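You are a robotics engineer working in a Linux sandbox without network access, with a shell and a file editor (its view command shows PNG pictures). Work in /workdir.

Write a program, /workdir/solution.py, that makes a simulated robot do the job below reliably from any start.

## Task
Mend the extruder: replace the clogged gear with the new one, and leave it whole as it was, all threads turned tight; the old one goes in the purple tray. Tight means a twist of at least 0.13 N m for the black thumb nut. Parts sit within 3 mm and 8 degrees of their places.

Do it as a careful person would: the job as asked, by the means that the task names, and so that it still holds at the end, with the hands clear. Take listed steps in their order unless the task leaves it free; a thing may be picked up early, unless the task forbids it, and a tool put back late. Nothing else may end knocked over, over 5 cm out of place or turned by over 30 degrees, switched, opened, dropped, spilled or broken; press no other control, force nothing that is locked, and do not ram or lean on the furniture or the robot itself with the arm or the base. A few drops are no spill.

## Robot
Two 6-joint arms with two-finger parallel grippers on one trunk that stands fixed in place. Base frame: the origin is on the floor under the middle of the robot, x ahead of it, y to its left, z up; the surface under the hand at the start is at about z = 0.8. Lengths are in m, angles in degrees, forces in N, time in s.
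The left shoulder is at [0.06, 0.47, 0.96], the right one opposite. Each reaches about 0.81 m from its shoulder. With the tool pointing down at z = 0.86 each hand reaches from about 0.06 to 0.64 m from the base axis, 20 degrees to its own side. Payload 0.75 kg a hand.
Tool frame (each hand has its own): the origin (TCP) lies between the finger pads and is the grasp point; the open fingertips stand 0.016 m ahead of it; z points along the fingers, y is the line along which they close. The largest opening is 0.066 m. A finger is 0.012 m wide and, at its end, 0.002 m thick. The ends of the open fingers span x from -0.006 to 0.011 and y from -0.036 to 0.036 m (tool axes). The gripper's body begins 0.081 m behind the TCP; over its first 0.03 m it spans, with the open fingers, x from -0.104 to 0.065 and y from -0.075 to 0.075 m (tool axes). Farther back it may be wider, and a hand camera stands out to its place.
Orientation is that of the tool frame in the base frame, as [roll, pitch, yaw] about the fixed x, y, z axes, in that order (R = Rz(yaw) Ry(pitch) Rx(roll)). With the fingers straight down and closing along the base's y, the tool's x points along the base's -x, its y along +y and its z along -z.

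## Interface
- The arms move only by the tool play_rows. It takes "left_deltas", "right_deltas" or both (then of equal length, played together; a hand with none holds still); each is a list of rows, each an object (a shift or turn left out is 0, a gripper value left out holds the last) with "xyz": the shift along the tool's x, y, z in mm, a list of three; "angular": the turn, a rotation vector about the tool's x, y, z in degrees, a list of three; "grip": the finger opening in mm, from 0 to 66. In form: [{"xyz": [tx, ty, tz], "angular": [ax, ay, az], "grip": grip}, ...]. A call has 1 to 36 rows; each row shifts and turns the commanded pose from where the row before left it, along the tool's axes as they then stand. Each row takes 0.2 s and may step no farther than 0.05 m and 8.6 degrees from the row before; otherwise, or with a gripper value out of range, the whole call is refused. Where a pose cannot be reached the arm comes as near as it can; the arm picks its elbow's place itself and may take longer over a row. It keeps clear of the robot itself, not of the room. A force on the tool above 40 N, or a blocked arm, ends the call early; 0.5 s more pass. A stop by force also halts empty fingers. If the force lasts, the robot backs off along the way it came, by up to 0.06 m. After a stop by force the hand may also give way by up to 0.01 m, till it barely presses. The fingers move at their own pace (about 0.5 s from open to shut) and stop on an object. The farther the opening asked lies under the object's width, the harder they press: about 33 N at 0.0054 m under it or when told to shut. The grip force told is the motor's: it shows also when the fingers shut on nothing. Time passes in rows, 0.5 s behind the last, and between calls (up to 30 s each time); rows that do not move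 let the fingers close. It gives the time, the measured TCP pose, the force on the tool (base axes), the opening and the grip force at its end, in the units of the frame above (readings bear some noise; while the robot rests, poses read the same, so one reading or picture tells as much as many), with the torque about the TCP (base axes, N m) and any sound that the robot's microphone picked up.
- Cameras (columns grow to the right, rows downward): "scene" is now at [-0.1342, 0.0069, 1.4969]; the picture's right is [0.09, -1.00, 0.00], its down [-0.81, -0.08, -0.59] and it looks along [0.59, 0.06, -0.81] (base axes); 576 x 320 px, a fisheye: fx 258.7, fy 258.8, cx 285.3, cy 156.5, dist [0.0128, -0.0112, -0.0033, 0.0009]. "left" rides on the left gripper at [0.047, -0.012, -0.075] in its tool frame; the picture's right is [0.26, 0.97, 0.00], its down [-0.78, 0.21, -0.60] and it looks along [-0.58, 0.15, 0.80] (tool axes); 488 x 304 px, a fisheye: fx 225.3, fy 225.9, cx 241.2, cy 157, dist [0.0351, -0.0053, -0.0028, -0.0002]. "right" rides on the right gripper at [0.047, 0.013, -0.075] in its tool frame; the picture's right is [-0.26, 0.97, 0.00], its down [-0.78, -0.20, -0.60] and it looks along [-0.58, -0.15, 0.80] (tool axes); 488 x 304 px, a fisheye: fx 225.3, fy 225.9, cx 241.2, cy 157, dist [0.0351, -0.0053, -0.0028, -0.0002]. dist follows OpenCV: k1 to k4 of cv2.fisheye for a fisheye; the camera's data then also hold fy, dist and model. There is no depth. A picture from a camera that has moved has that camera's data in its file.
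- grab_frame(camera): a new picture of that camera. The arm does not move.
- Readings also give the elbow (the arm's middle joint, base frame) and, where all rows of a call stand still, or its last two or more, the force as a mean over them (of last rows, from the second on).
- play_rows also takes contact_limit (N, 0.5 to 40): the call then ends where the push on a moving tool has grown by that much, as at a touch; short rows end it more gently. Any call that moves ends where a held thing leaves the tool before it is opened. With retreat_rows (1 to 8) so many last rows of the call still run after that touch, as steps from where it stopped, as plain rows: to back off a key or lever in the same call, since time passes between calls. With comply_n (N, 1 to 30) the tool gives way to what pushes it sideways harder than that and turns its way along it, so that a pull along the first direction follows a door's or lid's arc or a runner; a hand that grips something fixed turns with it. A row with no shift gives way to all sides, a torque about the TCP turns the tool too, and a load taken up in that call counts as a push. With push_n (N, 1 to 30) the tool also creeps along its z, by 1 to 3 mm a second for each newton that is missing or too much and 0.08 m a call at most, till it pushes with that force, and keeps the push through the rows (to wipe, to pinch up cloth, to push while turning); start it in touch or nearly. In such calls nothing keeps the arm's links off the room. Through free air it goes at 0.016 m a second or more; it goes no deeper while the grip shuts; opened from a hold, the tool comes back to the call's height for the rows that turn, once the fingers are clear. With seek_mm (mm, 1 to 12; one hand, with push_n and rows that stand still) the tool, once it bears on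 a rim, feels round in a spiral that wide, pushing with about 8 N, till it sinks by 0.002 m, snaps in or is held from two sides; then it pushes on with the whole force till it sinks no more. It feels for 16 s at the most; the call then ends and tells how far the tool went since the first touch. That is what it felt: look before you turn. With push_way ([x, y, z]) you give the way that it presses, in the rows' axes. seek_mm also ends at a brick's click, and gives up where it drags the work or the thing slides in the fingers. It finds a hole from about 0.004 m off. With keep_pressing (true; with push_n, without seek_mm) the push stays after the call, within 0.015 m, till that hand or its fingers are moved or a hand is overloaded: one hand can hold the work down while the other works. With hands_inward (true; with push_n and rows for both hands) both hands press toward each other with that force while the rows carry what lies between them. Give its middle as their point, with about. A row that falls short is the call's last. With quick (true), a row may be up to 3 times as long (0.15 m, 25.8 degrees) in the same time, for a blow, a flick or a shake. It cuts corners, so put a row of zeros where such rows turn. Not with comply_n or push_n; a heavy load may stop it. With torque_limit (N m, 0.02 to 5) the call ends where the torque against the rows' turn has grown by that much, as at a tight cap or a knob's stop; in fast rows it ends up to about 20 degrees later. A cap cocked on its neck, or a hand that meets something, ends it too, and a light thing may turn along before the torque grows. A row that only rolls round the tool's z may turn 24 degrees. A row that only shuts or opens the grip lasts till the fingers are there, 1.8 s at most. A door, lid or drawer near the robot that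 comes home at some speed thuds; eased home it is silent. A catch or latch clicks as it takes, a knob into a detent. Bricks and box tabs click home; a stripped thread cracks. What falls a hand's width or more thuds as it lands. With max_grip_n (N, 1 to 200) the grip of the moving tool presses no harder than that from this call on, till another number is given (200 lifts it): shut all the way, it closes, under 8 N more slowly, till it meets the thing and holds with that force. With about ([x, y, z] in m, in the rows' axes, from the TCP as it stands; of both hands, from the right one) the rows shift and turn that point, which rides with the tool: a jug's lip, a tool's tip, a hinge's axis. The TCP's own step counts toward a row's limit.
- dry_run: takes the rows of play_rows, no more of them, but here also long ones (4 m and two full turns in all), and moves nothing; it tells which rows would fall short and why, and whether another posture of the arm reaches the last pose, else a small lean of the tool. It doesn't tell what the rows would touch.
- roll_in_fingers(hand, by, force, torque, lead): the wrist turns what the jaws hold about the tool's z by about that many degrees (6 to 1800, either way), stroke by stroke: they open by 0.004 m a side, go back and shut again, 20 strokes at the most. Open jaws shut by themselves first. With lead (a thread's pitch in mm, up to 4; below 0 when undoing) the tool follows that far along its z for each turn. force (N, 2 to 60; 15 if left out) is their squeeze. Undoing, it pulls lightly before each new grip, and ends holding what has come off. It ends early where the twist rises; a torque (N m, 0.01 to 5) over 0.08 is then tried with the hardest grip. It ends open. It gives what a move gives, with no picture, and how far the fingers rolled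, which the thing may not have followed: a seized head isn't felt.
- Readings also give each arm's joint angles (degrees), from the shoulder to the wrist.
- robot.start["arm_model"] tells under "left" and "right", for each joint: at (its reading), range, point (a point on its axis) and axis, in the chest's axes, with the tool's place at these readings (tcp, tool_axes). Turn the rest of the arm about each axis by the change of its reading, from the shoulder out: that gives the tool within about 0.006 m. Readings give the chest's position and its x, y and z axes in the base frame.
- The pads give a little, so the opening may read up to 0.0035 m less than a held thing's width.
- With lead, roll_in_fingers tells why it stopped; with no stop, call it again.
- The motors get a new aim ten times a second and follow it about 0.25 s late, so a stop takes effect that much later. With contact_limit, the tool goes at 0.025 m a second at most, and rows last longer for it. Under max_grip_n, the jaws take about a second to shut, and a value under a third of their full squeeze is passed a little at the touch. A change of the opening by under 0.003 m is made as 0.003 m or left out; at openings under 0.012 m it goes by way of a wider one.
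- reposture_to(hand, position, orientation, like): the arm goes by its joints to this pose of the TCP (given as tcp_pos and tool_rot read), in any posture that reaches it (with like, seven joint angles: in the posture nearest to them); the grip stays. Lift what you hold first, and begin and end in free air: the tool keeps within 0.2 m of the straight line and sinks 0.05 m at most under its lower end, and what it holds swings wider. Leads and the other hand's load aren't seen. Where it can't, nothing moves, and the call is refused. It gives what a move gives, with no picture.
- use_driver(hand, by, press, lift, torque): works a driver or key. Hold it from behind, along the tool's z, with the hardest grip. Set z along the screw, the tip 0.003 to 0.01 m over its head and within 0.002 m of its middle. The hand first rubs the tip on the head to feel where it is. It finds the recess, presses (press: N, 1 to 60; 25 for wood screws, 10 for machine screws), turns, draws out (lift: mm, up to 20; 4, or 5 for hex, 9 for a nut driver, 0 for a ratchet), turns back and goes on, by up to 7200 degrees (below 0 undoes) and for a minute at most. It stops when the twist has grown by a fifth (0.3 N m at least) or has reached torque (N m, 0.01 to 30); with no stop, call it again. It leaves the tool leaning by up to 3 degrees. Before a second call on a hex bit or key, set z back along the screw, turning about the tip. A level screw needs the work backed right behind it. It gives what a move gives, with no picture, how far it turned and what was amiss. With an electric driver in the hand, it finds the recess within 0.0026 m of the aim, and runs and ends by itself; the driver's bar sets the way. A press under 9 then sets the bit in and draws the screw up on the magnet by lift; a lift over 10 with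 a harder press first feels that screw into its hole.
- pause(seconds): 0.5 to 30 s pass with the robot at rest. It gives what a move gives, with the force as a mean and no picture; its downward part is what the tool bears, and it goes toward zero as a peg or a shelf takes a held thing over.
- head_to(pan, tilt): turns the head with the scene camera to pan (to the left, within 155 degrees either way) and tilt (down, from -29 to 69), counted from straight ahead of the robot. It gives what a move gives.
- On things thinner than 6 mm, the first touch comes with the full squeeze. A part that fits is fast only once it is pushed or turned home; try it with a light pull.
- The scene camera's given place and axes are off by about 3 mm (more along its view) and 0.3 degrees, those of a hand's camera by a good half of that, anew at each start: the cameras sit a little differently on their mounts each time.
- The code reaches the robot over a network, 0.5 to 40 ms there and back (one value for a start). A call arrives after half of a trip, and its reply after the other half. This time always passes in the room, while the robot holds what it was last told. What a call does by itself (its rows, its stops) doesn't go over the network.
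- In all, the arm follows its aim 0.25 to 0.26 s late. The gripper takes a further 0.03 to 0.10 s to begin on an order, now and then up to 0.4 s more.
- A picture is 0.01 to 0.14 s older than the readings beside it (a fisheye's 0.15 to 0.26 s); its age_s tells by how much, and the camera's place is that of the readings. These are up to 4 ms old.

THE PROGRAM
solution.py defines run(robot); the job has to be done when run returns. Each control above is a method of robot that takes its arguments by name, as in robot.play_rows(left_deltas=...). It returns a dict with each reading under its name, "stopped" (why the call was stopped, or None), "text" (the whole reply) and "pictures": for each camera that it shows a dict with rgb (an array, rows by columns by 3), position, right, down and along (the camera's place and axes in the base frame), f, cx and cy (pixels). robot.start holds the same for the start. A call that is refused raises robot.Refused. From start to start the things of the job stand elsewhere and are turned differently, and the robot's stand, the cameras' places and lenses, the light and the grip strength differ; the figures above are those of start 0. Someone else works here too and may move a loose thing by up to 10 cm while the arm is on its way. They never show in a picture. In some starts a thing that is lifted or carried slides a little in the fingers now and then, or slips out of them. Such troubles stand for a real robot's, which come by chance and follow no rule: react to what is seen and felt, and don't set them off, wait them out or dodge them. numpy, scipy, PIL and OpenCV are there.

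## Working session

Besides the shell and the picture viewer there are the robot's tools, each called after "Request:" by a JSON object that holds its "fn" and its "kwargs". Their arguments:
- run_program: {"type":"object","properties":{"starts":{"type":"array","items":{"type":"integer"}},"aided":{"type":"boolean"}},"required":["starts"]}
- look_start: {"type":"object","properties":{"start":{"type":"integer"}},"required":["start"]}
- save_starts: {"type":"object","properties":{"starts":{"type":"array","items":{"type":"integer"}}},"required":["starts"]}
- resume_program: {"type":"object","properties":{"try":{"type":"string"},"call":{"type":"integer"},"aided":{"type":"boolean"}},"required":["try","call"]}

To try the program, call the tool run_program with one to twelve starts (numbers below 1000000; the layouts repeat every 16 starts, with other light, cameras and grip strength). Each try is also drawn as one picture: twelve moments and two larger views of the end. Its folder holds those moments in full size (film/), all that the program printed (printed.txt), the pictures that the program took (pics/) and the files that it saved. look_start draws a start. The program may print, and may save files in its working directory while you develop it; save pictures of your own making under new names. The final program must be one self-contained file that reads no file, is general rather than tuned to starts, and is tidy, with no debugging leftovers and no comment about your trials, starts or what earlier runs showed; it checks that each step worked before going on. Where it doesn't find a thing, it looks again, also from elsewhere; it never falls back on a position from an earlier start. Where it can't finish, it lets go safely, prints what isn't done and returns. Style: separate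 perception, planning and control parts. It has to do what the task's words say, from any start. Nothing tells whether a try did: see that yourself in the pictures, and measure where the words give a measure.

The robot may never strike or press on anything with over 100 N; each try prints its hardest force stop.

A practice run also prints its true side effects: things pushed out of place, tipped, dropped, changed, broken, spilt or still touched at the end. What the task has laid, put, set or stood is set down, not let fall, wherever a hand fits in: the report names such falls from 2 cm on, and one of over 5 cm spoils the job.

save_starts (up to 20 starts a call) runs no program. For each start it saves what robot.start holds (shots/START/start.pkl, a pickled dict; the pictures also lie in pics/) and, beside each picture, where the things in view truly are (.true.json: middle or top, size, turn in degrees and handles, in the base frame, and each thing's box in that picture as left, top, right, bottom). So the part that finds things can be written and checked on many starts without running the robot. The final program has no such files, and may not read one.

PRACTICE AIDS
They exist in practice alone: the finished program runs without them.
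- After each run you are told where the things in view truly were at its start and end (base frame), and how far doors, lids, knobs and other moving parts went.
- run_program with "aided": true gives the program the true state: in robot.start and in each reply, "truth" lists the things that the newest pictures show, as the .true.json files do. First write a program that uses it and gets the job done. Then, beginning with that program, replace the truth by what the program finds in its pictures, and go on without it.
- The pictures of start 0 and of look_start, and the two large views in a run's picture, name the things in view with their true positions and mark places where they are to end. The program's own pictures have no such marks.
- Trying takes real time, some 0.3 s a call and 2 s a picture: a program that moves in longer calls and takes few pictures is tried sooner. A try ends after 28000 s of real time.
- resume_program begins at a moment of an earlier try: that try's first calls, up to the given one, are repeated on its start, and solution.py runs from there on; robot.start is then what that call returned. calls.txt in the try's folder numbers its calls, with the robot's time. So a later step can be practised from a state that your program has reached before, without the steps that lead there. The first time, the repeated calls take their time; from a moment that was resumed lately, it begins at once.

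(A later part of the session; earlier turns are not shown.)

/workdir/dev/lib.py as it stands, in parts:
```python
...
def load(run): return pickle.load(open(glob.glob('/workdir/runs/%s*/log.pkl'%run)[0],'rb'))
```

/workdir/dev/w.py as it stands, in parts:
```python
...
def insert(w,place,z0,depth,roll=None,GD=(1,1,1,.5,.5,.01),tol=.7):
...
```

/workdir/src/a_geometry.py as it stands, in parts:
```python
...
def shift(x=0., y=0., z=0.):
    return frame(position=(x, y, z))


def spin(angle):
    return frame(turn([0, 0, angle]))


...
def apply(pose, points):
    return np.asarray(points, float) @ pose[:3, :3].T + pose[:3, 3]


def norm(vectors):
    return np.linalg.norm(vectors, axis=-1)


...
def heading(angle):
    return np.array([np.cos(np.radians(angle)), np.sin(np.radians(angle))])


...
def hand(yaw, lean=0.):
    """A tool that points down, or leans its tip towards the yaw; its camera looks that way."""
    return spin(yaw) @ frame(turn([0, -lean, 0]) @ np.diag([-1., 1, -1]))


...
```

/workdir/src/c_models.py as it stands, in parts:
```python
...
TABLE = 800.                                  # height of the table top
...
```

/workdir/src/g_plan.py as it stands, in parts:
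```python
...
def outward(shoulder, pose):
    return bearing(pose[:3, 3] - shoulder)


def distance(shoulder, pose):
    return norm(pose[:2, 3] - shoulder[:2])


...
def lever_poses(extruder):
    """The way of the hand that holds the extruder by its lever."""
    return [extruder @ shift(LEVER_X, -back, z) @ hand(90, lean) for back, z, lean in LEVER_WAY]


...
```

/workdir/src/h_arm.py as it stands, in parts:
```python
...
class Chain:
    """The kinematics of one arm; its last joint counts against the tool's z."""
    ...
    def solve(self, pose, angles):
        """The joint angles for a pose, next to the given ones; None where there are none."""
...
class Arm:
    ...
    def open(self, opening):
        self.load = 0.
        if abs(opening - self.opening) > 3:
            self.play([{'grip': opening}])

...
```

```bash
cd /workdir; cat src/j_job.py dev/h.py dev/mk.sh; ls runs | tail -12; ls runs/027_start1
```

```text
# ---------------------------------------------------------------- control: the job

class Job:
    """The steps of the repair. Each goes on from the state that it finds, so it can be tried again."""

    def __init__(self, robot):
        self.robot, self.bench = robot, Bench()
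        self.worker, self.helper = (Hand(Arm(robot, side), self.bench) for side in ('left', 'right'))
        self.home, self.yaw_error = None, 0.

    def steps(self):
        bench = self.bench
        return [('find the things', self.survey),
                ('bring the extruder within reach', self.bring_near),
                *[('take the %s off' % part.name, self.remove, part) for part in (*bench.nuts, bench.cover)],
                ('put the old gear in the tray', self.discard),
                *[('fit the %s' % part.name, self.refit, part) for part in (bench.new_gear, bench.cover)],
                *[('screw the %s on' % nut.name, self.screw_on, nut) for nut in bench.nuts],
                ('tighten the nuts', self.tighten),
                ('put the extruder back', self.put_back)]

    def survey(self):
        bench = self.bench
        self.helper.park()
        self.worker.park()
        for pan in (3, 25, -20):
            self.robot.head_to(pan=pan, tilt=52)
            self.robot.pause(seconds=.5)
            if bench.survey(Picture(self.robot.grab_frame(camera='scene')['pictures']['scene'])):
                break
        else:
            raise Trouble('the extruder or the tray is not in view')
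        for each in (self.worker, self.helper):
            each.arm.calibrate()
        seen = bench.extruder.pose
        self.worker.find(bench.extruder)
        self.yaw_error = np.clip(wrap(yaw_of(bench.extruder.pose) - yaw_of(seen)), -10, 10)
        if bench.new_gear.pose is None:
            self.worker.find(bench.new_gear)

    def bring_near(self):
        bench, worker = self.bench, self.worker
        if self.home is None:
            worker.travel(leaned(worker.shoulder, bench.extruder.pose @ shift(z=135) @ hand(worker.side_for(0))))
            bench.see(worker.look(), bench.extruder, (6, 6, 3, 1.5, 1.5, 5))
            self.home = bench.extruder.pose
        if distance(worker.shoulder, bench.extruder.pose) > EASY_REACH + 5:
            worker.drag(nearer_nut(worker.shoulder, bench), working_place(worker.shoulder, bench))

    def take(self, part):
        """Gets a part into the worker's hand, from wherever it is."""
        worker = self.worker
        if worker.part is part:
            return
        if part.level is None:
            worker.pick_up(part)
        elif part in self.bench.nuts:
            worker.unscrew(part)
        else:
            worker.take_off(part)

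    def remove(self, part):
        if part.pose is None:
            self.take(part)
            self.worker.put_aside(self.bench.extruder.pose[:2, 3])

    def discard(self):
        self.take(self.bench.old_gear)
        self.worker.put_in_tray()

    def take_upright(self, part):
        """Takes a part; if that needs a lean, it is first stood down nearer by."""
        worker = self.worker
        self.take(part)
        if angle_between(worker.grasp[:3, 2], (0, 0, -1)) > 8:
            worker.put_aside(worker.arm.pose[:2, 3])
            self.take(part)

    def refit(self, part):
        if part.level is None:
            self.take_upright(part)
            self.worker.put_on(part)

    def screw_on(self, nut):
        if nut.level is None:
            self.take_upright(nut)
            self.worker.start_nut(nut)
        self.worker.screw_down(nut)

    def tighten(self):
        bench, worker, helper = self.bench, self.worker, self.helper
        nut = nearer_nut(worker.shoulder, bench)
        moved, angle = holding_place(worker.shoulder, helper.shoulder, bench, nut, self.yaw_error)
        worker.drag(nut, moved)
        worker.drag(nut, about(moved, nut.pin, angle))
        roll = np.clip(roll_for(worker.shoulder, bench.extruder.pose @ hand(90)), -MOST_ROLL, MOST_ROLL)
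        worker.travel(bench.extruder.pose @ shift(*STUDS[0], 140) @ hand(worker.side_for(roll)))
        bench.see(worker.look(), bench.extruder)
        helper.hold_lever(shift(*bench.extruder.pose[:2, 3], TABLE) @ spin(yaw_of(bench.extruder.pose) - self.yaw_error))
        for nut in bench.nuts:
            worker.tighten(nut)
        worker.rise()
        helper.leave_lever()
        helper.park()

    def put_back(self):
        bench, worker = self.bench, self.worker
        nut = nearer_nut(worker.shoulder, bench)
        worker.drag(nut, about(bench.extruder.pose, nut.pin, wrap(yaw_of(self.home) - yaw_of(bench.extruder.pose))))
        worker.drag(nut, self.home)

    def recover(self, trouble):
        """Gets the hands into a safe state and finds out where things are."""
        bench, worker = self.bench, self.worker
        part = worker.part
        if part and worker.arm.has_lost_load():
            part.pose = bench.standing(worker.arm.pose[:2, 3], yaw_of(worker.arm.pose @ worker.grasp))
            worker.part, trouble = None, Missing(part)
        if not worker.part:
            worker.arm.load = 0.
            worker.let_go(max(worker.arm.opening, 35))
        worker.rise()
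        if self.helper.way_out:
            self.helper.leave_lever()
            self.helper.park()
        if isinstance(trouble, Missing):
            worker.find(trouble.thing)

    def attempt(self, step, *arguments):
        trouble = None
        for _ in range(4):
            try:
                if trouble:
                    self.recover(trouble)
                return step(*arguments)
            except (Trouble, self.robot.Refused) as new:
                print('Trouble: %s' % new)
                trouble = new
        raise Trouble(trouble)

    def withdraw(self):
        """Sets down what is still carried and takes both hands away."""
        for each in (self.worker, self.helper):
            try:
                if each.part and not each.arm.has_lost_load():
                    each.put_aside(each.arm.pose[:2, 3])
                if each.way_out:
                    each.leave_lever()
                each.arm.open(max(each.arm.opening, 35))
                each.park()
            except (Trouble, self.robot.Refused) as trouble:
                print('Trouble: %s' % trouble)

    def run(self):
        steps = self.steps()
        try:
            while steps:
                self.attempt(*steps[0][1:])
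                steps.pop(0)
        except Trouble:
            print('Not done: %s.' % ', '.join(step[0] for step in steps))
        self.withdraw()


def run(robot):
    Job(robot).run()


# ---- dev harness
import pickle,os,time,sys,traceback
np.set_printoptions(suppress=True,linewidth=200,precision=1)
LOG=[];DEV=dict(calls=0,truth={},now={},last=None,depth=0);RESUME=None;STOP_AFTER=None
class Spy:
    def __init__(s,r):
        s._r=r;s.start=r.start;s.Refused=r.Refused;s._see(r.start)
        if 'arm_model' not in s.start or len(s.start.get('pictures') or {})<3:
            base=pickle.load(open('/workdir/shots/0/start.pkl','rb'));s.start=dict(s.start);s.start['pictures']=dict(s.start.get('pictures') or {})
            s.start.setdefault('arm_model',base['arm_model'])
            for h in ('left','right'):
                T=lambda q:frame(Rotation.from_euler('xyz',q[h+'_tool_rot'],degrees=True).as_matrix(),1000*np.array(q[h+'_tcp_pos']))
                c=T(s.start)@inverse(T(base))@camera_pose(base['pictures'][h])
                s.start['pictures'].setdefault(h,dict(position=c[:3,3]/1000,right=c[:3,0],down=c[:3,1],along=c[:3,2]))
    def _see(s,a):
        k={}
        for t in a.get('truth') or []:
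            if 'centre' in t: k.setdefault(t['name'],[]).append(t)
        DEV['truth'].update(k)
        if k: DEV['now']=k
        if 'clock' in a: DEV['last']=a
    def __getattr__(s,n):
        f=getattr(s._r,n)
        def g(**kw):
            a=f(**kw);DEV['calls']+=1;s._see(a)
            if n=='grab_frame' and 'left_tcp_pos' not in a: note('NO READINGS');a={**DEV['last'],**a}
            if n=='grab_frame' and kw['camera']=='scene': pickle.dump((a['pictures']['scene'],a.get('truth')),open('scene%d.pkl'%DEV['calls'],'wb'))
            ex=[l for l in a.get('text','').split('\n') if 'sound' in l.lower() or 'heard' in l.lower()]
            if a.get('stopped') or ex: note('!!',a.get('stopped'),ex,a['text'][:300].replace('\n','|'))
            return a
        return g
def brief(*names):
    out=[]
    for n,ts in DEV['now'].items():
        if any(k in n for k in names or ('gear','nut','extruder')):
            for t in ts: out.append('%s%s y%d t%d'%(n.split()[0][:3]+n.split()[-1][:3],tuple(int(round(v*1000)) for v in np.array(t['centre'])-[0,0,.8]),t['yaw'],t['tilt']))
    return ' '.join(out).replace(', ',',')
def note(*a):
    with open('trace.txt','a') as f: print('[%d %.0f]'%(DEV['calls'],DEV['last']['clock']),' '*DEV['depth'],*a,file=f)
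def short(v):
    if hasattr(v,'name'): return v.name
    if isinstance(v,np.ndarray) and v.shape==(4,4): return '<%.1f %.1f %.1f y%.1f t%.1f,%.1f>'%(*v[:3,3],yaw_of(v),*(57.3*v[:2,2]))
    if isinstance(v,(float,np.floating)): return '%.2f'%v
    if isinstance(v,(tuple,list)): return '('+' '.join(short(x) for x in v[:3])+')'
    if isinstance(v,Picture) or callable(v): return ''
    return str(v)
def traced(cls,name,before=False,extra=None):
    f=getattr(cls,name)
    def g(s,*a,**k):
        if before: note('>',name,*map(short,a));DEV['depth']+=1
        try: r=f(s,*a,**k)
        finally: DEV['depth']-=before
        if not before or r is not None or extra: note('<' if before else '',name,*([] if before else map(short,a)),'' if r is None else '= '+short(r),extra(s,*a) if extra else '')
        return r
    setattr(cls,name,g)
_picture=Arm.picture
def _pic(s):
    p=_picture(s);p.n=len(LOG);p.tool=s.pose
    LOG.append(dict(tag=sys._getframe(2).f_code.co_name,side=s.side,rgb=p.rgb.astype(np.uint8),f=p.focus,c=p.centre,lens=p.lens,pose=p.pose,tool=p.tool,opening=s.opening,truth=DEV['now'],call=DEV['calls'],fits=[],poses=[]))
    note('#%d'%p.n,LOG[-1]['tag'],short(p.tool@hand(0)),'j6 %.0f op %.1f'%(s.angles[5],s.opening),'F',np.array(DEV['last'][s.side+'_contact_force']),brief());return p
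Arm.picture=_pic
_track=track
def track(picture,solids,pose,doubt,others=(),guesses=None,radius=30):
    T,sh=_track(picture,solids,pose,doubt,others,guesses,radius)
    if hasattr(picture,'n'):
        o=Outline(picture,solids,T,others);LOG[picture.n]['fits'].append(o.pixels);LOG[picture.n]['poses'].append((len(solids),pose,T,sh))
        note('   fit[%d] %.2f n%d'%(len(solids),sh,len(o)),short(T),'moved',(T-pose)[:3,3],'in tool',(inverse(picture.tool)@T)[:3,3],'tilt',(inverse(picture.tool)@T)[:2,2]*57.3)
    return T,sh
for n in 'find close_in pick_up draw_off take_off set_down put_aside put_in_tray offer put_on start_nut unscrew screw_down drag hold_lever leave_lever tighten'.split(): traced(Hand,n,True)
traced(Hand,'stroke',extra=lambda s,nut,*a:'level %.2f'%nut.level)
traced(Bench,'search');traced(Arm,'shut_on',extra=lambda s,*a:'%.1f'%s.opening);traced(Arm,'calibrate',extra=lambda s:s.mount[:3,3]);traced(Bench,'level_on_pin')
traced(Arm,'land',extra=lambda s,p,*a:'miss %s trim %s'%((s.pose-p)[:3,3],s.trim));traced(Arm,'touch_down',extra=lambda s,p,*a:'at %s'%((s.pose-p)[:3,3]))
_roll=Arm.roll
def _r(s,angle,still=2):
    _roll(s,angle,still)
    if still==5: note('   roll %.0f j6 %.1f Tz %.3f op %.1f'%(angle,s.angles[5],s.twist,s.opening),np.array(DEV['last'][s.side+'_contact_force']))
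Arm.roll=_r
def objects(job):
    b=job.bench;o=dict(job=job,bench=b,ex=b.extruder,tray=b.tray,left=job.worker.arm,right=job.helper.arm,w=job.worker,h=job.helper)
    o.update({p.name:p for p in b.extruder.parts})
    if b.ground: o['ground']=b.ground
    return o
KEEP='home yaw_error pose level aim trim mount mount_error load grasp way_out corner edge clutter'.split()
def keep(job,index):
    d={n:{k:v for k,v in vars(o).items() if k in KEEP and not(k=='pose' and isinstance(o,Arm))} for n,o in objects(job).items()}
    pickle.dump(dict(call=DEV['calls'],index=index,state=d),open('ck%d.pkl'%index,'wb'))
def restore(job,path):
    d=pickle.load(open('/workdir/runs/'+path,'rb'));DEV['calls']=d['call'];job.bench.ground=Ground.__new__(Ground)
    for n,o in objects(job).items(): vars(o).update(d['state'][n])
    return d['index']
_attempt=Job.attempt
def _att(s,step,*a):
    note('=== STEP',DEV['index'],step.__name__,*map(short,a));_attempt(s,step,*a);DEV['index']+=1;keep(s,DEV['index']);note('=== done; next ck%d at call %d'%(DEV['index'],DEV['calls']))
Job.attempt=_att
_recover=Job.recover
def _rec(s,t): note('!!! RECOVER',t);print('[%d] step %d'%(DEV['calls'],DEV['index']));_recover(s,t)
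Job.recover=_rec
def run(robot):
    try:
        job=Job(Spy(robot));DEV['index']=first=restore(job,RESUME) if RESUME else 0
        steps=job.steps()[first:STOP_AFTER];job.steps=lambda:list(steps);job.run();print('t=%.0f pics %d'%(DEV['last']['clock'],len(LOG)))
    finally: pickle.dump(LOG,open('log.pkl','wb'))
#!/bin/sh
# mk.sh ["python line"]: library + harness; mk.sh final: library alone
cd /workdir
if [ "$1" = final ]; then cat src/[a-j]_*.py > solution.py; else cat src/[a-j]_*.py dev/h.py > solution.py; echo "$1" >> solution.py; fi
python3 -m py_compile solution.py
025_start20
025_start21
025_start22
025_start23
026_start0
026_start7
027_start1
027_start11
027_start3
027_start5
027_start7
027_start9
calls.txt
ck1.pkl
ck10.pkl
ck2.pkl
ck3.pkl
ck4.pkl
ck5.pkl
ck6.pkl
ck7.pkl
ck8.pkl
ck9.pkl
film
film.png
log.pkl
pics
printed.txt
scene7.pkl
solution.py
trace.txt
```

```bash
cd /workdir/runs; grep -c "NO READINGS" 027_start*/trace.txt; for s in 1 3 7; do echo == $s; grep -n "stroke\|screw_down\|STEP\|start_nut" 027_start$s/trace.txt | awk '/STEP 8/,0' | cut -c1-110; done
```

```text
027_start1/trace.txt:119
027_start11/trace.txt:55
027_start3/trace.txt:114
027_start5/trace.txt:89
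027_start7/trace.txt:110
027_start9/trace.txt:81
== 1
357:[347 421]  === STEP 8 screw_on first nut
375:[361 437]  > start_nut first nut
392:[374 451]  > screw_down first nut
399:[385 465]   #74 stroke <398.6 62.8 900.6 y100.8 t0.4,-0.9> j6 151 op 34.7 F [ 0.9 -2.5  0.3] extmot(379,84
401:[385 465]    stroke first nut -300.00 9 = -2.50 level 76.74
405:[394 477]   #75 stroke <395.3 67.0 897.4 y100.8 t0.5,-1.3> j6 151 op 34.7 F [-2.6  2.2 -1.5] extmot(379,87
407:[394 477]    stroke first nut -300.00 9 = 1.00 level 76.07
411:[403 490]   #76 stroke <396.5 67.9 897.7 y101.5 t0.7,-1.6> j6 152 op 34.7 F [-0.9  0.3 -1. ] extmot(378,88
413:[403 490]    stroke first nut -300.00 9 = -1.97 level 75.41
417:[412 502]   #77 stroke <396.9 68.5 900.1 y101.8 t0.5,-1.5> j6 152 op 34.7 F [-0.5  0.9 -1. ] extmot(381,90
419:[412 502]    stroke first nut -300.00 9 = -5.28 level 74.75
423:[421 515]   #78 stroke <398.2 67.0 896.3 y101.7 t0.3,-1.0> j6 152 op 34.4 F [ 0.6 -0.8 -0.4] extmot(383,91
425:[421 515]    stroke first nut -300.00 9 = -4.75 level 74.10
429:[430 527]   #79 stroke <397.3 67.3 896.8 y101.5 t0.5,-1.2> j6 152 op 34.7 F [ 2.5 -3.7  0.7] extmot(383,92
431:[430 527]    stroke first nut -300.00 9 = -1.96 level 73.43
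435:[439 537]   #80 stroke <391.8 68.8 893.6 y101.0 t1.0,-1.8> j6 152 op 35.7 F [ 1.7 -0.3 -0.6] extmot(383,92
437:[439 537]    stroke first nut -115.47 9 = -1.31 level 73.18
441:[448 546]   #81 stroke <394.2 69.1 896.1 y101.3 t0.5,-1.4> j6 152 op 34.7 F [-0.7  0.4 -1. ] extmot(383,93
443:[448 546]    stroke first nut -55.00 9 = -0.92 level 73.06
447:[457 554]   #82 stroke <394.1 69.8 895.5 y101.6 t0.7,-1.4> j6 152 op 34.7 F [-0.4  1.3 -1. ] extmot(394,94
449:[457 554]    stroke first nut -55.00 9 = -20.43 level 73.00
451:[457 554]  === STEP 9 screw_on second nut
469:[471 571]  > start_nut second nut
491:[487 588]  > screw_down second nut
498:[498 602]   #92 stroke <404.8 116.2 898.5 y101.9 t2.1,-0.9> j6 147 op 34.7 F [ 0.1  0.8 -0.7] extmot(387,1
500:[498 602]    stroke second nut -300.00 9 = -31.54 level 76.80
502:[498 602]  === STEP 10 tighten
== 3
412:[385 466]  === STEP 8 screw_on first nut
430:[400 483]  > start_nut first nut
462:[422 506]  > screw_down first nut
469:[433 520]   #88 stroke <328.9 120.6 899.1 y95.1 t1.3,1.0> j6 146 op 34.8 F [-0.3  0.3 -1. ] extmot(301,124
471:[433 520]    stroke first nut -300.00 9 = -9.68 level 76.75
475:[442 534]   #89 stroke <327.7 122.3 897.6 y94.8 t1.3,1.1> j6 146 op 34.8 F [ 0.9 -1.3 -0.7] extmot(301,131
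477:[442 534]    stroke first nut -300.00 9 = -5.38 level 76.10
481:[451 548]   #90 stroke <327.1 125.4 898.3 y95.4 t1.8,1.0> j6 146 op 34.8 F [ 0.5 -0.8 -1.2] extmot(303,140
483:[451 548]    stroke first nut -300.00 9 = -15.82 level 75.47
485:[451 548]  === STEP 9 screw_on second nut
503:[465 566]  > start_nut second nut
520:[478 581]  > screw_down second nut
527:[489 596]   #99 stroke <293.4 164.4 900.4 y96.5 t0.9,1.3> j6 147 op 34.6 F [ 1.7 -1.2 -1.1] extmot(299,147
529:[489 596]    stroke second nut -300.00 9 = -10.05 level 76.76
533:[498 610]   #100 stroke <295.9 166.5 897.5 y96.4 t1.0,1.3> j6 147 op 35.4 F [ 2.  -1.3 -1.2] extmot(298,15
535:[498 610]    stroke second nut -300.00 9 = -2.32 level 76.09
539:[507 623]   #101 stroke <295.1 169.0 898.8 y97.2 t0.3,1.3> j6 148 op 35.4 F [ 0.5  0.2 -1.6] extmot(297,15
541:[507 623]    stroke second nut -300.00 9 = 0.27 level 75.43
545:[516 636]   #102 stroke <293.7 174.0 897.7 y96.6 t0.4,0.4> j6 148 op 35.4 F [ 0.7 -1.2 -0.9] extmot(298,15
547:[516 636]    stroke second nut -300.00 9 = -6.40 level 74.77
551:[525 650]   #103 stroke <295.8 175.1 897.5 y97.8 t0.4,1.3> j6 148 op 35.4 F [ 0.3 -1.4 -0.8] extmot(297,16
553:[525 650]    stroke second nut -300.00 9 = 0.78 level 74.11
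557:[534 662]   #104 stroke <295.3 182.2 896.7 y98.5 t-0.0,0.7> j6 149 op 35.4 F [ 1.7 -1.5 -0.9] extmot(296,1
559:[534 662]    stroke second nut -300.00 9 = -2.79 level 73.45
563:[543 673]   #105 stroke <293.9 183.1 895.8 y97.6 t0.5,1.3> j6 147 op 35.4 F [ 0.5 -1.1 -1.1] extmot(295,16
565:[543 673]    stroke second nut -120.51 9 = 0.58 level 73.18
569:[552 683]   #106 stroke <293.4 185.6 894.4 y98.0 t0.6,1.5> j6 147 op 35.4 F [-0.2  0.6 -0.5] extmot(295,16
571:[552 683]    stroke second nut -55.00 9 = 0.62 level 73.05
575:[561 691]   #107 stroke <290.8 187.5 897.0 y97.9 t1.0,1.3> j6 147 op 35.4 F [ 1.  -0.6 -0.7] extmot(284,17
577:[561 691]    stroke second nut -55.00 9 = -36.91 level 73.01
579:[561 691]  === STEP 10 tighten
== 7
407:[375 459]  === STEP 8 screw_on first nut
425:[390 476]  > start_nut first nut
447:[406 494]  > screw_down first nut
454:[417 508]   #85 stroke <367.9 147.4 899.6 y101.2 t-1.6,-0.2> j6 149 op 35.4 F [ 2.9 -2.1 -0.7] extmot(350,
456:[417 508]    stroke first nut -300.00 9 = -3.60 level 76.74
460:[426 521]   #86 stroke <365.2 150.1 898.3 y101.9 t-1.6,-0.3> j6 149 op 35.4 F [ 0.8 -0.2 -1.3] extmot(349,
462:[426 521]    stroke first nut -300.00 9 = -0.20 level 76.08
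466:[435 534]   #87 stroke <365.5 152.2 898.8 y102.6 t-2.1,-0.2> j6 150 op 35.4 F [ 0.1 -0.9 -0.4] extmot(347,
468:[435 534]    stroke first nut -300.00 9 = -4.68 level 75.42
472:[444 547]   #88 stroke <363.5 153.6 896.1 y102.5 t-1.8,0.0> j6 150 op 35.4 F [-0.2 -0.1 -1.4] extmot(347,1
474:[444 547]    stroke first nut -300.00 9 = 2.18 level 74.75
478:[453 560]   #89 stroke <362.4 156.4 896.4 y102.3 t-1.6,-0.2> j6 150 op 35.4 F [ 1.3 -0.3 -0.8] extmot(345,
480:[453 560]    stroke first nut -300.00 9 = 1.35 level 74.08
484:[462 572]   #90 stroke <360.6 158.3 895.9 y102.2 t-1.8,-0.3> j6 150 op 35.4 F [ 1.3 -0.9 -0.9] extmot(344,
486:[462 572]    stroke first nut -300.00 9 = -2.52 level 73.42
490:[471 582]   #91 stroke <361.3 158.5 895.2 y102.4 t-1.2,-0.4> j6 149 op 35.4 F [ 1.8 -1.8 -0.4] extmot(344,
492:[471 582]    stroke first nut -107.48 9 = -4.24 level 73.19
496:[480 591]   #92 stroke <362.0 160.8 895.6 y102.7 t-1.6,-0.4> j6 150 op 34.8 F [ 1.6 -1.4 -0.7] extmot(342,
498:[480 591]    stroke first nut -55.00 9 = -2.05 level 73.07
502:[489 600]   #93 stroke <360.1 163.4 894.5 y102.6 t-1.2,-0.5> j6 149 op 34.8 F [-1.2  1.7 -2. ] extmot(334,
504:[489 600]    stroke first nut -55.00 9 = -26.91 level 73.01
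506:[489 600]  === STEP 9 screw_on second nut
524:[503 617]  > start_nut second nut
546:[519 634]  > screw_down second nut
553:[530 649]   #103 stroke <315.1 165.5 897.9 y103.0 t-1.5,0.1> j6 154 op 34.8 F [ 1.1 -0.8 -1.5] extmot(327,
555:[530 649]    stroke second nut -300.00 9 = -20.02 level 76.78
557:[530 649]  === STEP 10 tighten
```

```bash
cd /workdir/runs; grep -v "NO READ" 027_start7/trace.txt | awk '/STEP 10/,0' | cut -c1-230 | head -70
```

```text
[530 649]  === STEP 10 tighten
[530 649]  > drag second nut <334.5 151.9 800.5 y-80.3 t-1.2,0.4>
[530 649]  > drag second nut <338.0 169.5 800.4 y-31.9 t-1.2,0.4>
[530 649]   > close_in second nut <0.7 0.0 20.5 y-173.1 t0.0,0.0> (32)
[534 656]    #104 close_in <313.9 164.2 929.2 y-73.3 t-1.7,0.7> j6 -22 op 34.8 F [ 0.3 -1.   2.2] extmot(327,157,39) y-71 t0 newgea(335,160,54) y-97 t0 extcov(335,160,69) y-72 t0 blanut(316,170,83) y-66 t0 blanut(355,150,80) y-28 
[534 656]       fit[23] 0.77 n230 <334.1 152.6 800.7 y-80.6 t-0.9,0.6> moved [-0.5  0.7  0.3] in tool [-14.4  12.9 129.1] tilt [-0.3  0.7]
[536 659]     land <315.0 165.7 893.8 y106.3 t0.9,-0.6>  miss [-0.3  1.4 -0.8] trim [ 0.5 -0.2 -3.3]
[537 659]    #105 close_in <314.7 167.1 893.0 y-73.8 t-1.1,0.7> j6 -23 op 34.8 F [-0.6  0.2  1.5] extmot(327,157,39) y-71 t0 newgea(335,160,54) y-97 t0 extcov(335,160,69) y-72 t0 blanut(316,170,83) y-66 t0 blanut(355,150,80) y-28 
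[537 659]       fit[23] 0.69 n248 <332.8 152.9 801.1 y-80.6 t-1.0,0.9> moved [-1.3  0.3  0.3] in tool [-17.1  12.   92.5] tilt [0.1 0.2]
[538 660]    shut_on 18.50  18.8
[541 664]   #106 drag <313.0 168.4 893.5 y-25.1 t-0.4,0.2> j6 25 op 18.8 F [-3.1  2.4 -4.9] extmot(329,165,40) y-50 t1 newgea(336,171,54) y-76 t1 extcov(336,170,70) y-51 t1 blanut(315,172,84) y-18 t1 blanut(358,168,80) y-7 t1 clog
[541 664]      fit[23] 0.74 n191 <334.7 162.0 800.8 y-59.6 t-0.1,0.6> moved [-1.4 -9.6 -0.2] in tool [-21.7   3.4  92.8] tilt [-0.   0.5]
[543 667]   #107 drag <315.8 165.3 894.3 y2.6 t0.1,-0.4> j6 53 op 18.8 F [-2.5  2.9 -3.6] extmot(334,171,40) y-23 t1 newgea(337,179,55) y-48 t1 extcov(337,178,71) y-23 t2 blanut(318,170,85) y10 t1 blanut(358,186,81) y20 t1
[543 667]      fit[23] 0.74 n190 <336.8 170.2 801.4 y-32.0 t0.6,0.2> moved [-0.4 -0.1  0.5] in tool [-21.3   3.3  92.9] tilt [-0.5  0.5]
[549 673]  #108 tighten <358.7 176.1 943.5 y58.0 t0.4,0.2> j6 102 op 34.8 F [-2.8  2.7 -0.5] extmot(333,172,39) y-22 t0 newgea(336,180,54) y-45 t0 extcov(335,180,69) y-23 t0 blanut(316,171,83) y11 t0 blanut(356,189,80) y21 t0
[549 673]     fit[23] 0.79 n222 <335.7 177.2 800.8 y-30.4 t0.5,0.3> moved [-1.   7.1 -0.6] in tool [ 10.2  19.6 142.9] tilt [-0.1 -0. ]
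[549 673]  > hold_lever <335.7 177.2 800.0 y-20.4 t0.0,0.0>
[553 692]  !!! RECOVER a place is out of the right arm's reach
[554 692]  > leave_lever
[555 693]  !!! RECOVER a place is out of the right arm's reach
[556 694]  > leave_lever
[557 695]  !!! RECOVER a place is out of the right arm's reach
[558 695]  > leave_lever
[561 700]  > leave_lever
```

```bash
cd /workdir; cat dev/lib.py; tail -12 runs/027_start7/calls.txt | cut -c1-250; python3 - <<'E'
import sys;sys.path.insert(0,'dev')
from lib import *
import pickle
st=pickle.load(open('shots/7/start.pkl','rb'))
c=Chain(st,'right');print(c.limits,c.home,c.sense)
ex=shift(335.7,177.2,800)@spin(-20.4)
yaw=outward(c.shoulder,ex);print(yaw,distance(c.shoulder,ex))
via=shift(*(ex[:2,3]-200*heading(yaw)),TABLE+170)@hand(yaw,30)
a=c.home.copy()
for p in [via]+lever_poses(ex):
    a=c.solve(p,a);print(p[:3,3],a,norm(apply(p,(0,0,-200))-c.shoulder))
E
```

```text
import sys,pickle,glob,time
sys.path.insert(0,'/workdir/dev')
for f in sorted(glob.glob('/workdir/src/[a-j]_*.py')): exec(open(f).read())
from plot import grid as tile,plot
np.set_printoptions(suppress=True,precision=2,linewidth=180)
def tool(r,h): return frame(Rotation.from_euler('xyz',r[h+'_tool_rot'],degrees=True).as_matrix(),1000*np.array(r[h+'_tcp_pos']))
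def mm(T): T=T.copy();T[:3,3]*=1000;return T
def overlay(pic,items,crop=(150,0,330,170),sc=2.8,tag='',gamma=.7):
    x0,y0,x1,y1=crop
    M=np.array([[sc,0,-sc*x0],[0,sc,-sc*y0]],float)
    im=cv2.warpAffine((255*(pic.rgb[:,:,::-1]/255)**gamma).astype(np.uint8),M,(int((x1-x0)*sc),int((y1-y0)*sc)),flags=cv2.INTER_CUBIC)
    for px,c in zip(items,[(0,255,0),(255,100,0),(0,255,255),(255,0,255)]):
        for p in px@M[:,:2].T+M[:,2]: cv2.circle(im,tuple(np.round(p*16).astype(int)),14,c,-1,cv2.LINE_AA,4)
    cv2.putText(im,tag,(3,14),0,.5,(0,255,255));return im
def save(ims,n): cv2.imwrite('/workdir/dev/a.png',tile(ims,n))
def logged(l):
    p=Picture(dict(rgb=l['rgb'],f=l['f'][0],fy=l['f'][1],cx=l['c'][0],cy=l['c'][1],dist=l['lens']),l['pose'],[(finger_solids(l['opening']),l['tool'])]);p.tool=l['tool'];return p
def load(run): return pickle.load(open(glob.glob('/workdir/runs/%s*/log.pkl'%run)[0],'rb'))
551 677.5 s play_rows
552 683.9 s play_rows
553 691.7 s play_rows
554 692.4 s play_rows
555 693.2 s play_rows
556 693.9 s play_rows
557 694.7 s play_rows
558 695.4 s play_rows
559 696.2 s play_rows
560 697.7 s play_rows
561 700.3 s play_rows
562 701.0 s play_rows
[[-175. -104.    2. -175. -105. -175.]
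 [ 175.   70.  178.  175.  126.  175.]] [ 55.18  32.57  48.85   0.1   99.94 -54.61] [ 1.  1.  1.  1.  1. -1.]
66.90918881621447 703.4709860933089
[257.26  -6.78 970.  ] [66.93 11.91 97.21 -0.   40.93  0.04] 443.11729624812085
[306.32  49.43 910.  ] [ 62.48  24.39 107.09 -28.98 -12.81 -24.74] 405.70310475103156
[316.78  77.55 875.  ] [ 62.71  35.98 104.4  -12.18 -32.79  -8.09] 416.15346343077186
[325.49 100.98 868.  ] [ 63.07  40.7   98.05 -11.56 -33.14  -7.86] 439.85535473767015
[330.02 113.16 860.  ] [ 63.25  43.44  94.24 -11.56 -32.07  -8.02] 453.45034111255643
[334.9  126.28 856.  ] [ 63.45  45.8   90.09 -11.81 -30.28  -8.48] 467.7013966318119
[338.04 134.72 853.5 ] [ 63.56  47.34  87.32 -12.03 -29.07  -8.83] 476.86495285858405
[338.04 134.72 853.5 ] [ 63.56  47.34  87.32 -12.03 -29.07  -8.83] 476.86495285858405
```

```bash
cd /workdir/runs; grep -v "NO READ" 027_start11/trace.txt | awk '/STEP 5/,0' | cut -c1-330 | head -60
```

```text
[242 304]  === STEP 5 discard
[242 304]  > take_off old gear
[242 304]   > close_in old gear <2.0 0.0 29.0 y-135.0 t0.0,0.0> (60)
[247 310]    #37 close_in <339.4 284.7 933.0 y65.8 t0.2,-4.0> j6 103 op 26.3 F [-1.9  1.8 -0.5] extmot(339,274,39) y26 t0 newgea(240,204,10) y-13 t0 extcov(380,446,4) y57 t0 blanut(387,175,6) y128 t0 clogea(335,282,54) y26 t0
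[247 310]       fit[14] 0.70 n275 <341.7 294.5 799.7 y21.0 t-0.6,-3.9> moved [ 1.8  2.6 -0. ] in tool [ -1.5  -2.2 133.7] tilt [0.2 0.8]
[249 314]     land <341.7 291.3 872.6 y-113.9 t0.6,3.9>  miss [ 0.  -0.8  1.2] trim [ 2.  -0.3 -1.3]
[250 314]    #38 close_in <341.7 290.5 873.8 y65.7 t-0.5,-3.8> j6 103 op 26.3 F [ 0.2 -0.1  0.9] extmot(339,274,39) y26 t0 newgea(240,204,10) y-13 t0 extcov(380,446,4) y57 t0 blanut(387,175,6) y128 t0 clogea(335,282,54) y26 t0
[250 314]       fit[14] 0.75 n379 <338.4 290.2 799.2 y20.4 t-0.8,-3.9> moved [-3.3 -4.3 -0.5] in tool [ 6.5  1.5 74.4] tilt [0.2 0.2]
[252 317]     land <338.1 287.0 872.1 y-114.6 t0.8,3.9>  miss [-0.2  0.7 -0. ] trim [ 2.1 -0.8 -1.3]
[253 317]    #39 close_in <337.9 287.7 872.1 y65.6 t-1.1,-3.7> j6 104 op 26.3 F [0.2 0.1 1.3] extmot(339,274,39) y26 t0 newgea(240,204,10) y-13 t0 extcov(380,446,4) y57 t0 blanut(387,175,6) y128 t0 clogea(335,282,54) y26 t0
[253 317]       fit[14] 0.79 n394 <338.8 289.4 799.6 y20.4 t-1.1,-3.8> moved [ 0.4 -0.8  0.4] in tool [ 2.9 -0.7 72.5] tilt [ 0.1 -0.1]
[253 317]   > draw_off old gear
[254 318]     shut_on 13.30  13.5
[256 320]    #40 draw_off <335.0 286.8 899.8 y65.8 t-1.2,-3.5> j6 104 op 13.5 F [ 0.7  0.6 -2. ] extmot(337,275,39) y26 t0 newgea(240,204,10) y-13 t0 extcov(380,446,4) y57 t0 blanut(387,175,6) y128 t0 clogea(331,281,83) y26 t1
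[256 320]       fit[2] 0.63 n46 <334.6 286.9 869.5 y20.6 t-1.3,-3.8> moved [ 0.2  1.  -1.7] in tool [ 2.1  0.2 30.3] tilt [0.3 0. ]
[256 320]       fit[12] 0.77 n230 <338.8 292.0 799.3 y20.2 t-1.3,-3.9> moved [ 0.   2.6 -0.2] in tool [  0.2  -2.1 100.7] tilt [ 0.4 -0.1]
[256 320]   < draw_off = True 
[256 320]  > put_in_tray
[256 320]   > find tray
[260 327]    #41 find <348.7 -53.4 988.7 y-61.6 t-8.5,14.9> j6 -0 op 13.5 F [-3.7  6.6 -2.1] extmot(337,275,39) y26 t0 extcov(380,446,4) y57 t0 clogea(345,-56,175) y-105 t19
[260 327]       fit[2] 0.87 n46 <352.2 -59.1 959.4 y-108.1 t-8.5,15.0> moved [-0.3  0.3  0.2] in tool [ 2.4  0.1 30. ] tilt [0.1 0.1]
[260 327]       fit[1] 0.47 n110 <376.7 -93.1 800.7 y88.6 t-0.0,-0.0> moved [6.4 1.  0.7] in tool [ 10.2   4.4 193.8] tilt [-17.1   0.4]
[260 327]   > set_down <365.0 -67.5 834.2 y119.9 t10.1,-11.4> 12
[263 332]     touch_down <365.0 -67.5 834.2 y119.9 t10.1,-11.4> 12  at [-0.   1.4  7.9]
[266 335]  === done; next ck6 at call 266
[266 335]  === STEP 6 refit new gear
[266 335]  > pick_up new gear
[266 335]   > close_in new gear <2.0 -0.0 29.0 y125.2 t0.0,0.0> (105 40)
[269 340]    #42 close_in <239.3 203.4 935.8 y-54.6 t-1.7,-3.8> j6 5 op 26.4 F [ 1.2 -2.7  0.1] extmot(337,275,39) y26 t0 newgea(240,204,10) y-13 t0 extcov(380,446,4) y57 t0 blanut(448,365,6) y140 t0
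[269 340]       fit[2] 0.87 n48 <253.6 213.9 799.0 y0.0 t-1.2,-3.8> moved [11.1  2.  -1. ] in tool [ -4.7   9.1 137.6] tilt [-0.3  0.4]
[271 342]    #43 close_in <253.3 210.4 868.9 y-54.7 t-1.6,-4.0> j6 3 op 26.4 F [-0.4 -0.9  1. ] extmot(337,275,39) y26 t0 newgea(240,204,10) y-13 t0 extcov(380,446,4) y57 t0 blanut(448,365,6) y140 t0
[271 342]       fit[2] 0.82 n66 <247.6 211.9 797.2 y0.0 t-1.3,-3.7> moved [-6.  -2.  -1.8] in tool [ 1.7 -8.3 71.5] tilt [-0.   0.4]
[273 345]     land <248.0 208.4 826.0 y125.3 t1.3,3.7>  miss [-1.9 -0.9 -0.8] trim [ 3.6 -0.1 -0.7]
[274 345]    #44 close_in <246.1 207.5 825.2 y-55.5 t-1.6,-3.8> j6 5 op 26.4 F [ 0.5 -0.4  1.2] extmot(337,275,39) y26 t0 newgea(239,203,7) y-48 t90 extcov(380,446,4) y57 t0 blanut(448,365,6) y140 t0
[274 345]       fit[2] 0.11 n69 <242.8 204.4 797.2 y0.0 t-1.3,-3.7> moved [-4.7 -7.5  0. ] in tool [-1.7 -6.1 27.7] tilt [-0.1  0.3]
[274 345]  !!! RECOVER the new gear is not where it was
[277 349]  > find new gear
[279 351]   #45 find <218.2 249.7 992.9 y-54.0 t-0.3,0.3> j6 0 op 35.5 F [ 2.1 -2.2  0.4] extmot(337,275,39) y26 t0 newgea(240,203,7) y-49 t90 extcov(380,446,4) y57 t0 blanut(387,175,6) y128 t0 blanut(448,365,6) y140 t0 clogea(374,-83,11) y-146 t90
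[279 351]      fit[2] 0.29 n38 <251.6 214.9 797.4 y0.0 t-1.3,-3.7> moved [4.1 2.9 0.2] in tool [-46.4   6.2 195.9] tilt [-2.7 -3.1]
[279 351]      fit[12] 0.71 n78 <354.9 290.0 800.4 y22.8 t-1.3,-4.0> moved [16.1 -1.9  1. ] in tool [-46.4 134.  193.1] tilt [-2.9 -3.2]
[279 351]      fit[1] 0.97 n29 <356.3 -96.3 787.8 y86.4 t-0.0,-0.1> moved [-20.5  -3.2 -12.9] in tool [-359.6  -92.   207.5] tilt [-0.5  0. ]
[279 351]      fit[2] 0.00 n15 <369.3 -69.7 812.6 y-105.7 t-1.3,-3.9> moved [0.1 0.  0. ] in tool [-345.9  -65.8  182.6] tilt [-2.9 -3.2]
[279 351]      fit[3] 0.49 n51 <427.3 461.6 801.8 y53.4 t0.1,-3.6> moved [47.3 12.3  0.7] in tool [ 49.9 293.3 191.2] tilt [-3.4 -1.9]
[279 351]      fit[3] 0.96 n23 <490.1 367.9 800.8 y-5.2 t-0.8,-3.7> moved [41.7 -2.   0.5] in tool [-62.8 289.1 193. ] tilt [-2.9 -2.8]
[279 351]      fit[3] 0.88 n16 <397.8 178.3 801.2 y22.6 t-1.5,-3.7> moved [ 6.1 -1.8  1.4] in tool [-162.  103.  193.] tilt [-2.5 -3.3]
[279 351]      fit[2] 0.25 n39 <254.5 220.7 800.4 y0.0 t-1.3,-4.0> moved [2.7 1.  0. ] in tool [-43.4  12.  192.9] tilt [-2.9 -3.3]
[279 351]      fit[2] 0.25 n39 <254.5 220.7 800.4 y0.0 t-1.3,-4.0> moved [2.7 1.  0. ] in tool [-43.4  12.  192.9] tilt [-2.9 -3.3]
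[279 351]    search  new gear [247.6 211.9] 135 = False 
[282 355]   #46 find <220.2 177.0 991.8 y56.1 t-0.2,-0.1> j6 118 op 35.5 F [-0.7  2.9 -0.3] extmot(337,275,39) y26 t0 newgea(240,203,7) y-49 t90 extcov(380,446,4) y57 t0 blanut(387,175,6) y128 t0 clogea(374,-83,11) y-146 t90
[282 355]      fit[2] 0.47 n38 <260.9 213.1 796.9 y0.0 t-1.3,-3.8> moved [13.3  1.2 -0.3] in tool [-52.  -13.3 195.1] tilt [ 3.7 -1.1]
[282 355]  > pick_up new gear
[282 355]   > close_in new gear <2.0 0.0 29.0 y127.9 t0.0,0.0> (105 40)
[286 360]    #47 close_in <257.7 202.3 931.9 y-52.2 t-1.7,-3.8> j6 5 op 26.5 F [-0.9  0.4  1.3] extmot(337,275,39) y26 t0 newgea(240,203,7) y-49 t90 extcov(380,446,4) y57 t0 blanut(448,365,6) y140 t0
[286 360]       fit[2] 0.27 n48 <254.8 217.3 796.4 y0.1 t-1.3,-3.9> moved [-6.1  4.2 -0.5] in tool [  8.9  -1.8 136. ] tilt [-0.3  0.3]
[286 360]  !!! RECOVER the new gear is not where it was
[288 361]  > find new gear
[290 363]   #48 find <229.0 250.4 992.0 y-51.9 t-0.4,0.2> j6 1 op 35.5 F [ 1.3 -2.7  0.7] extmot(337,275,39) y26 t0 newgea(240,203,7) y-49 t90 extcov(380,446,4) y57 t0 blanut(387,175,6) y128 t0 blanut(448,365,6) y140 t0
[290 363]      fit[2] 0.24 n39 <254.9 218.5 797.1 y0.1 t-1.3,-3.9> moved [-6.   5.3  0.2] in tool [-39.8   0.  195.2] tilt [-2.7 -3.2]
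[290 363]      fit[12] 0.69 n78 <352.3 290.7 801.7 y22.3 t-1.3,-4.0> moved [-2.6  0.6  1.3] in tool [-43.1 121.2 191.1] tilt [-2.8 -3.3]
[290 363]      fit[1] 1.00 n19 <355.1 -94.6 786.9 y86.5 t-0.0,-0.1> moved [-1.1  1.7 -0.8] in tool [-347.9 -114.4  207.1] tilt [-0.5  0.1]
```

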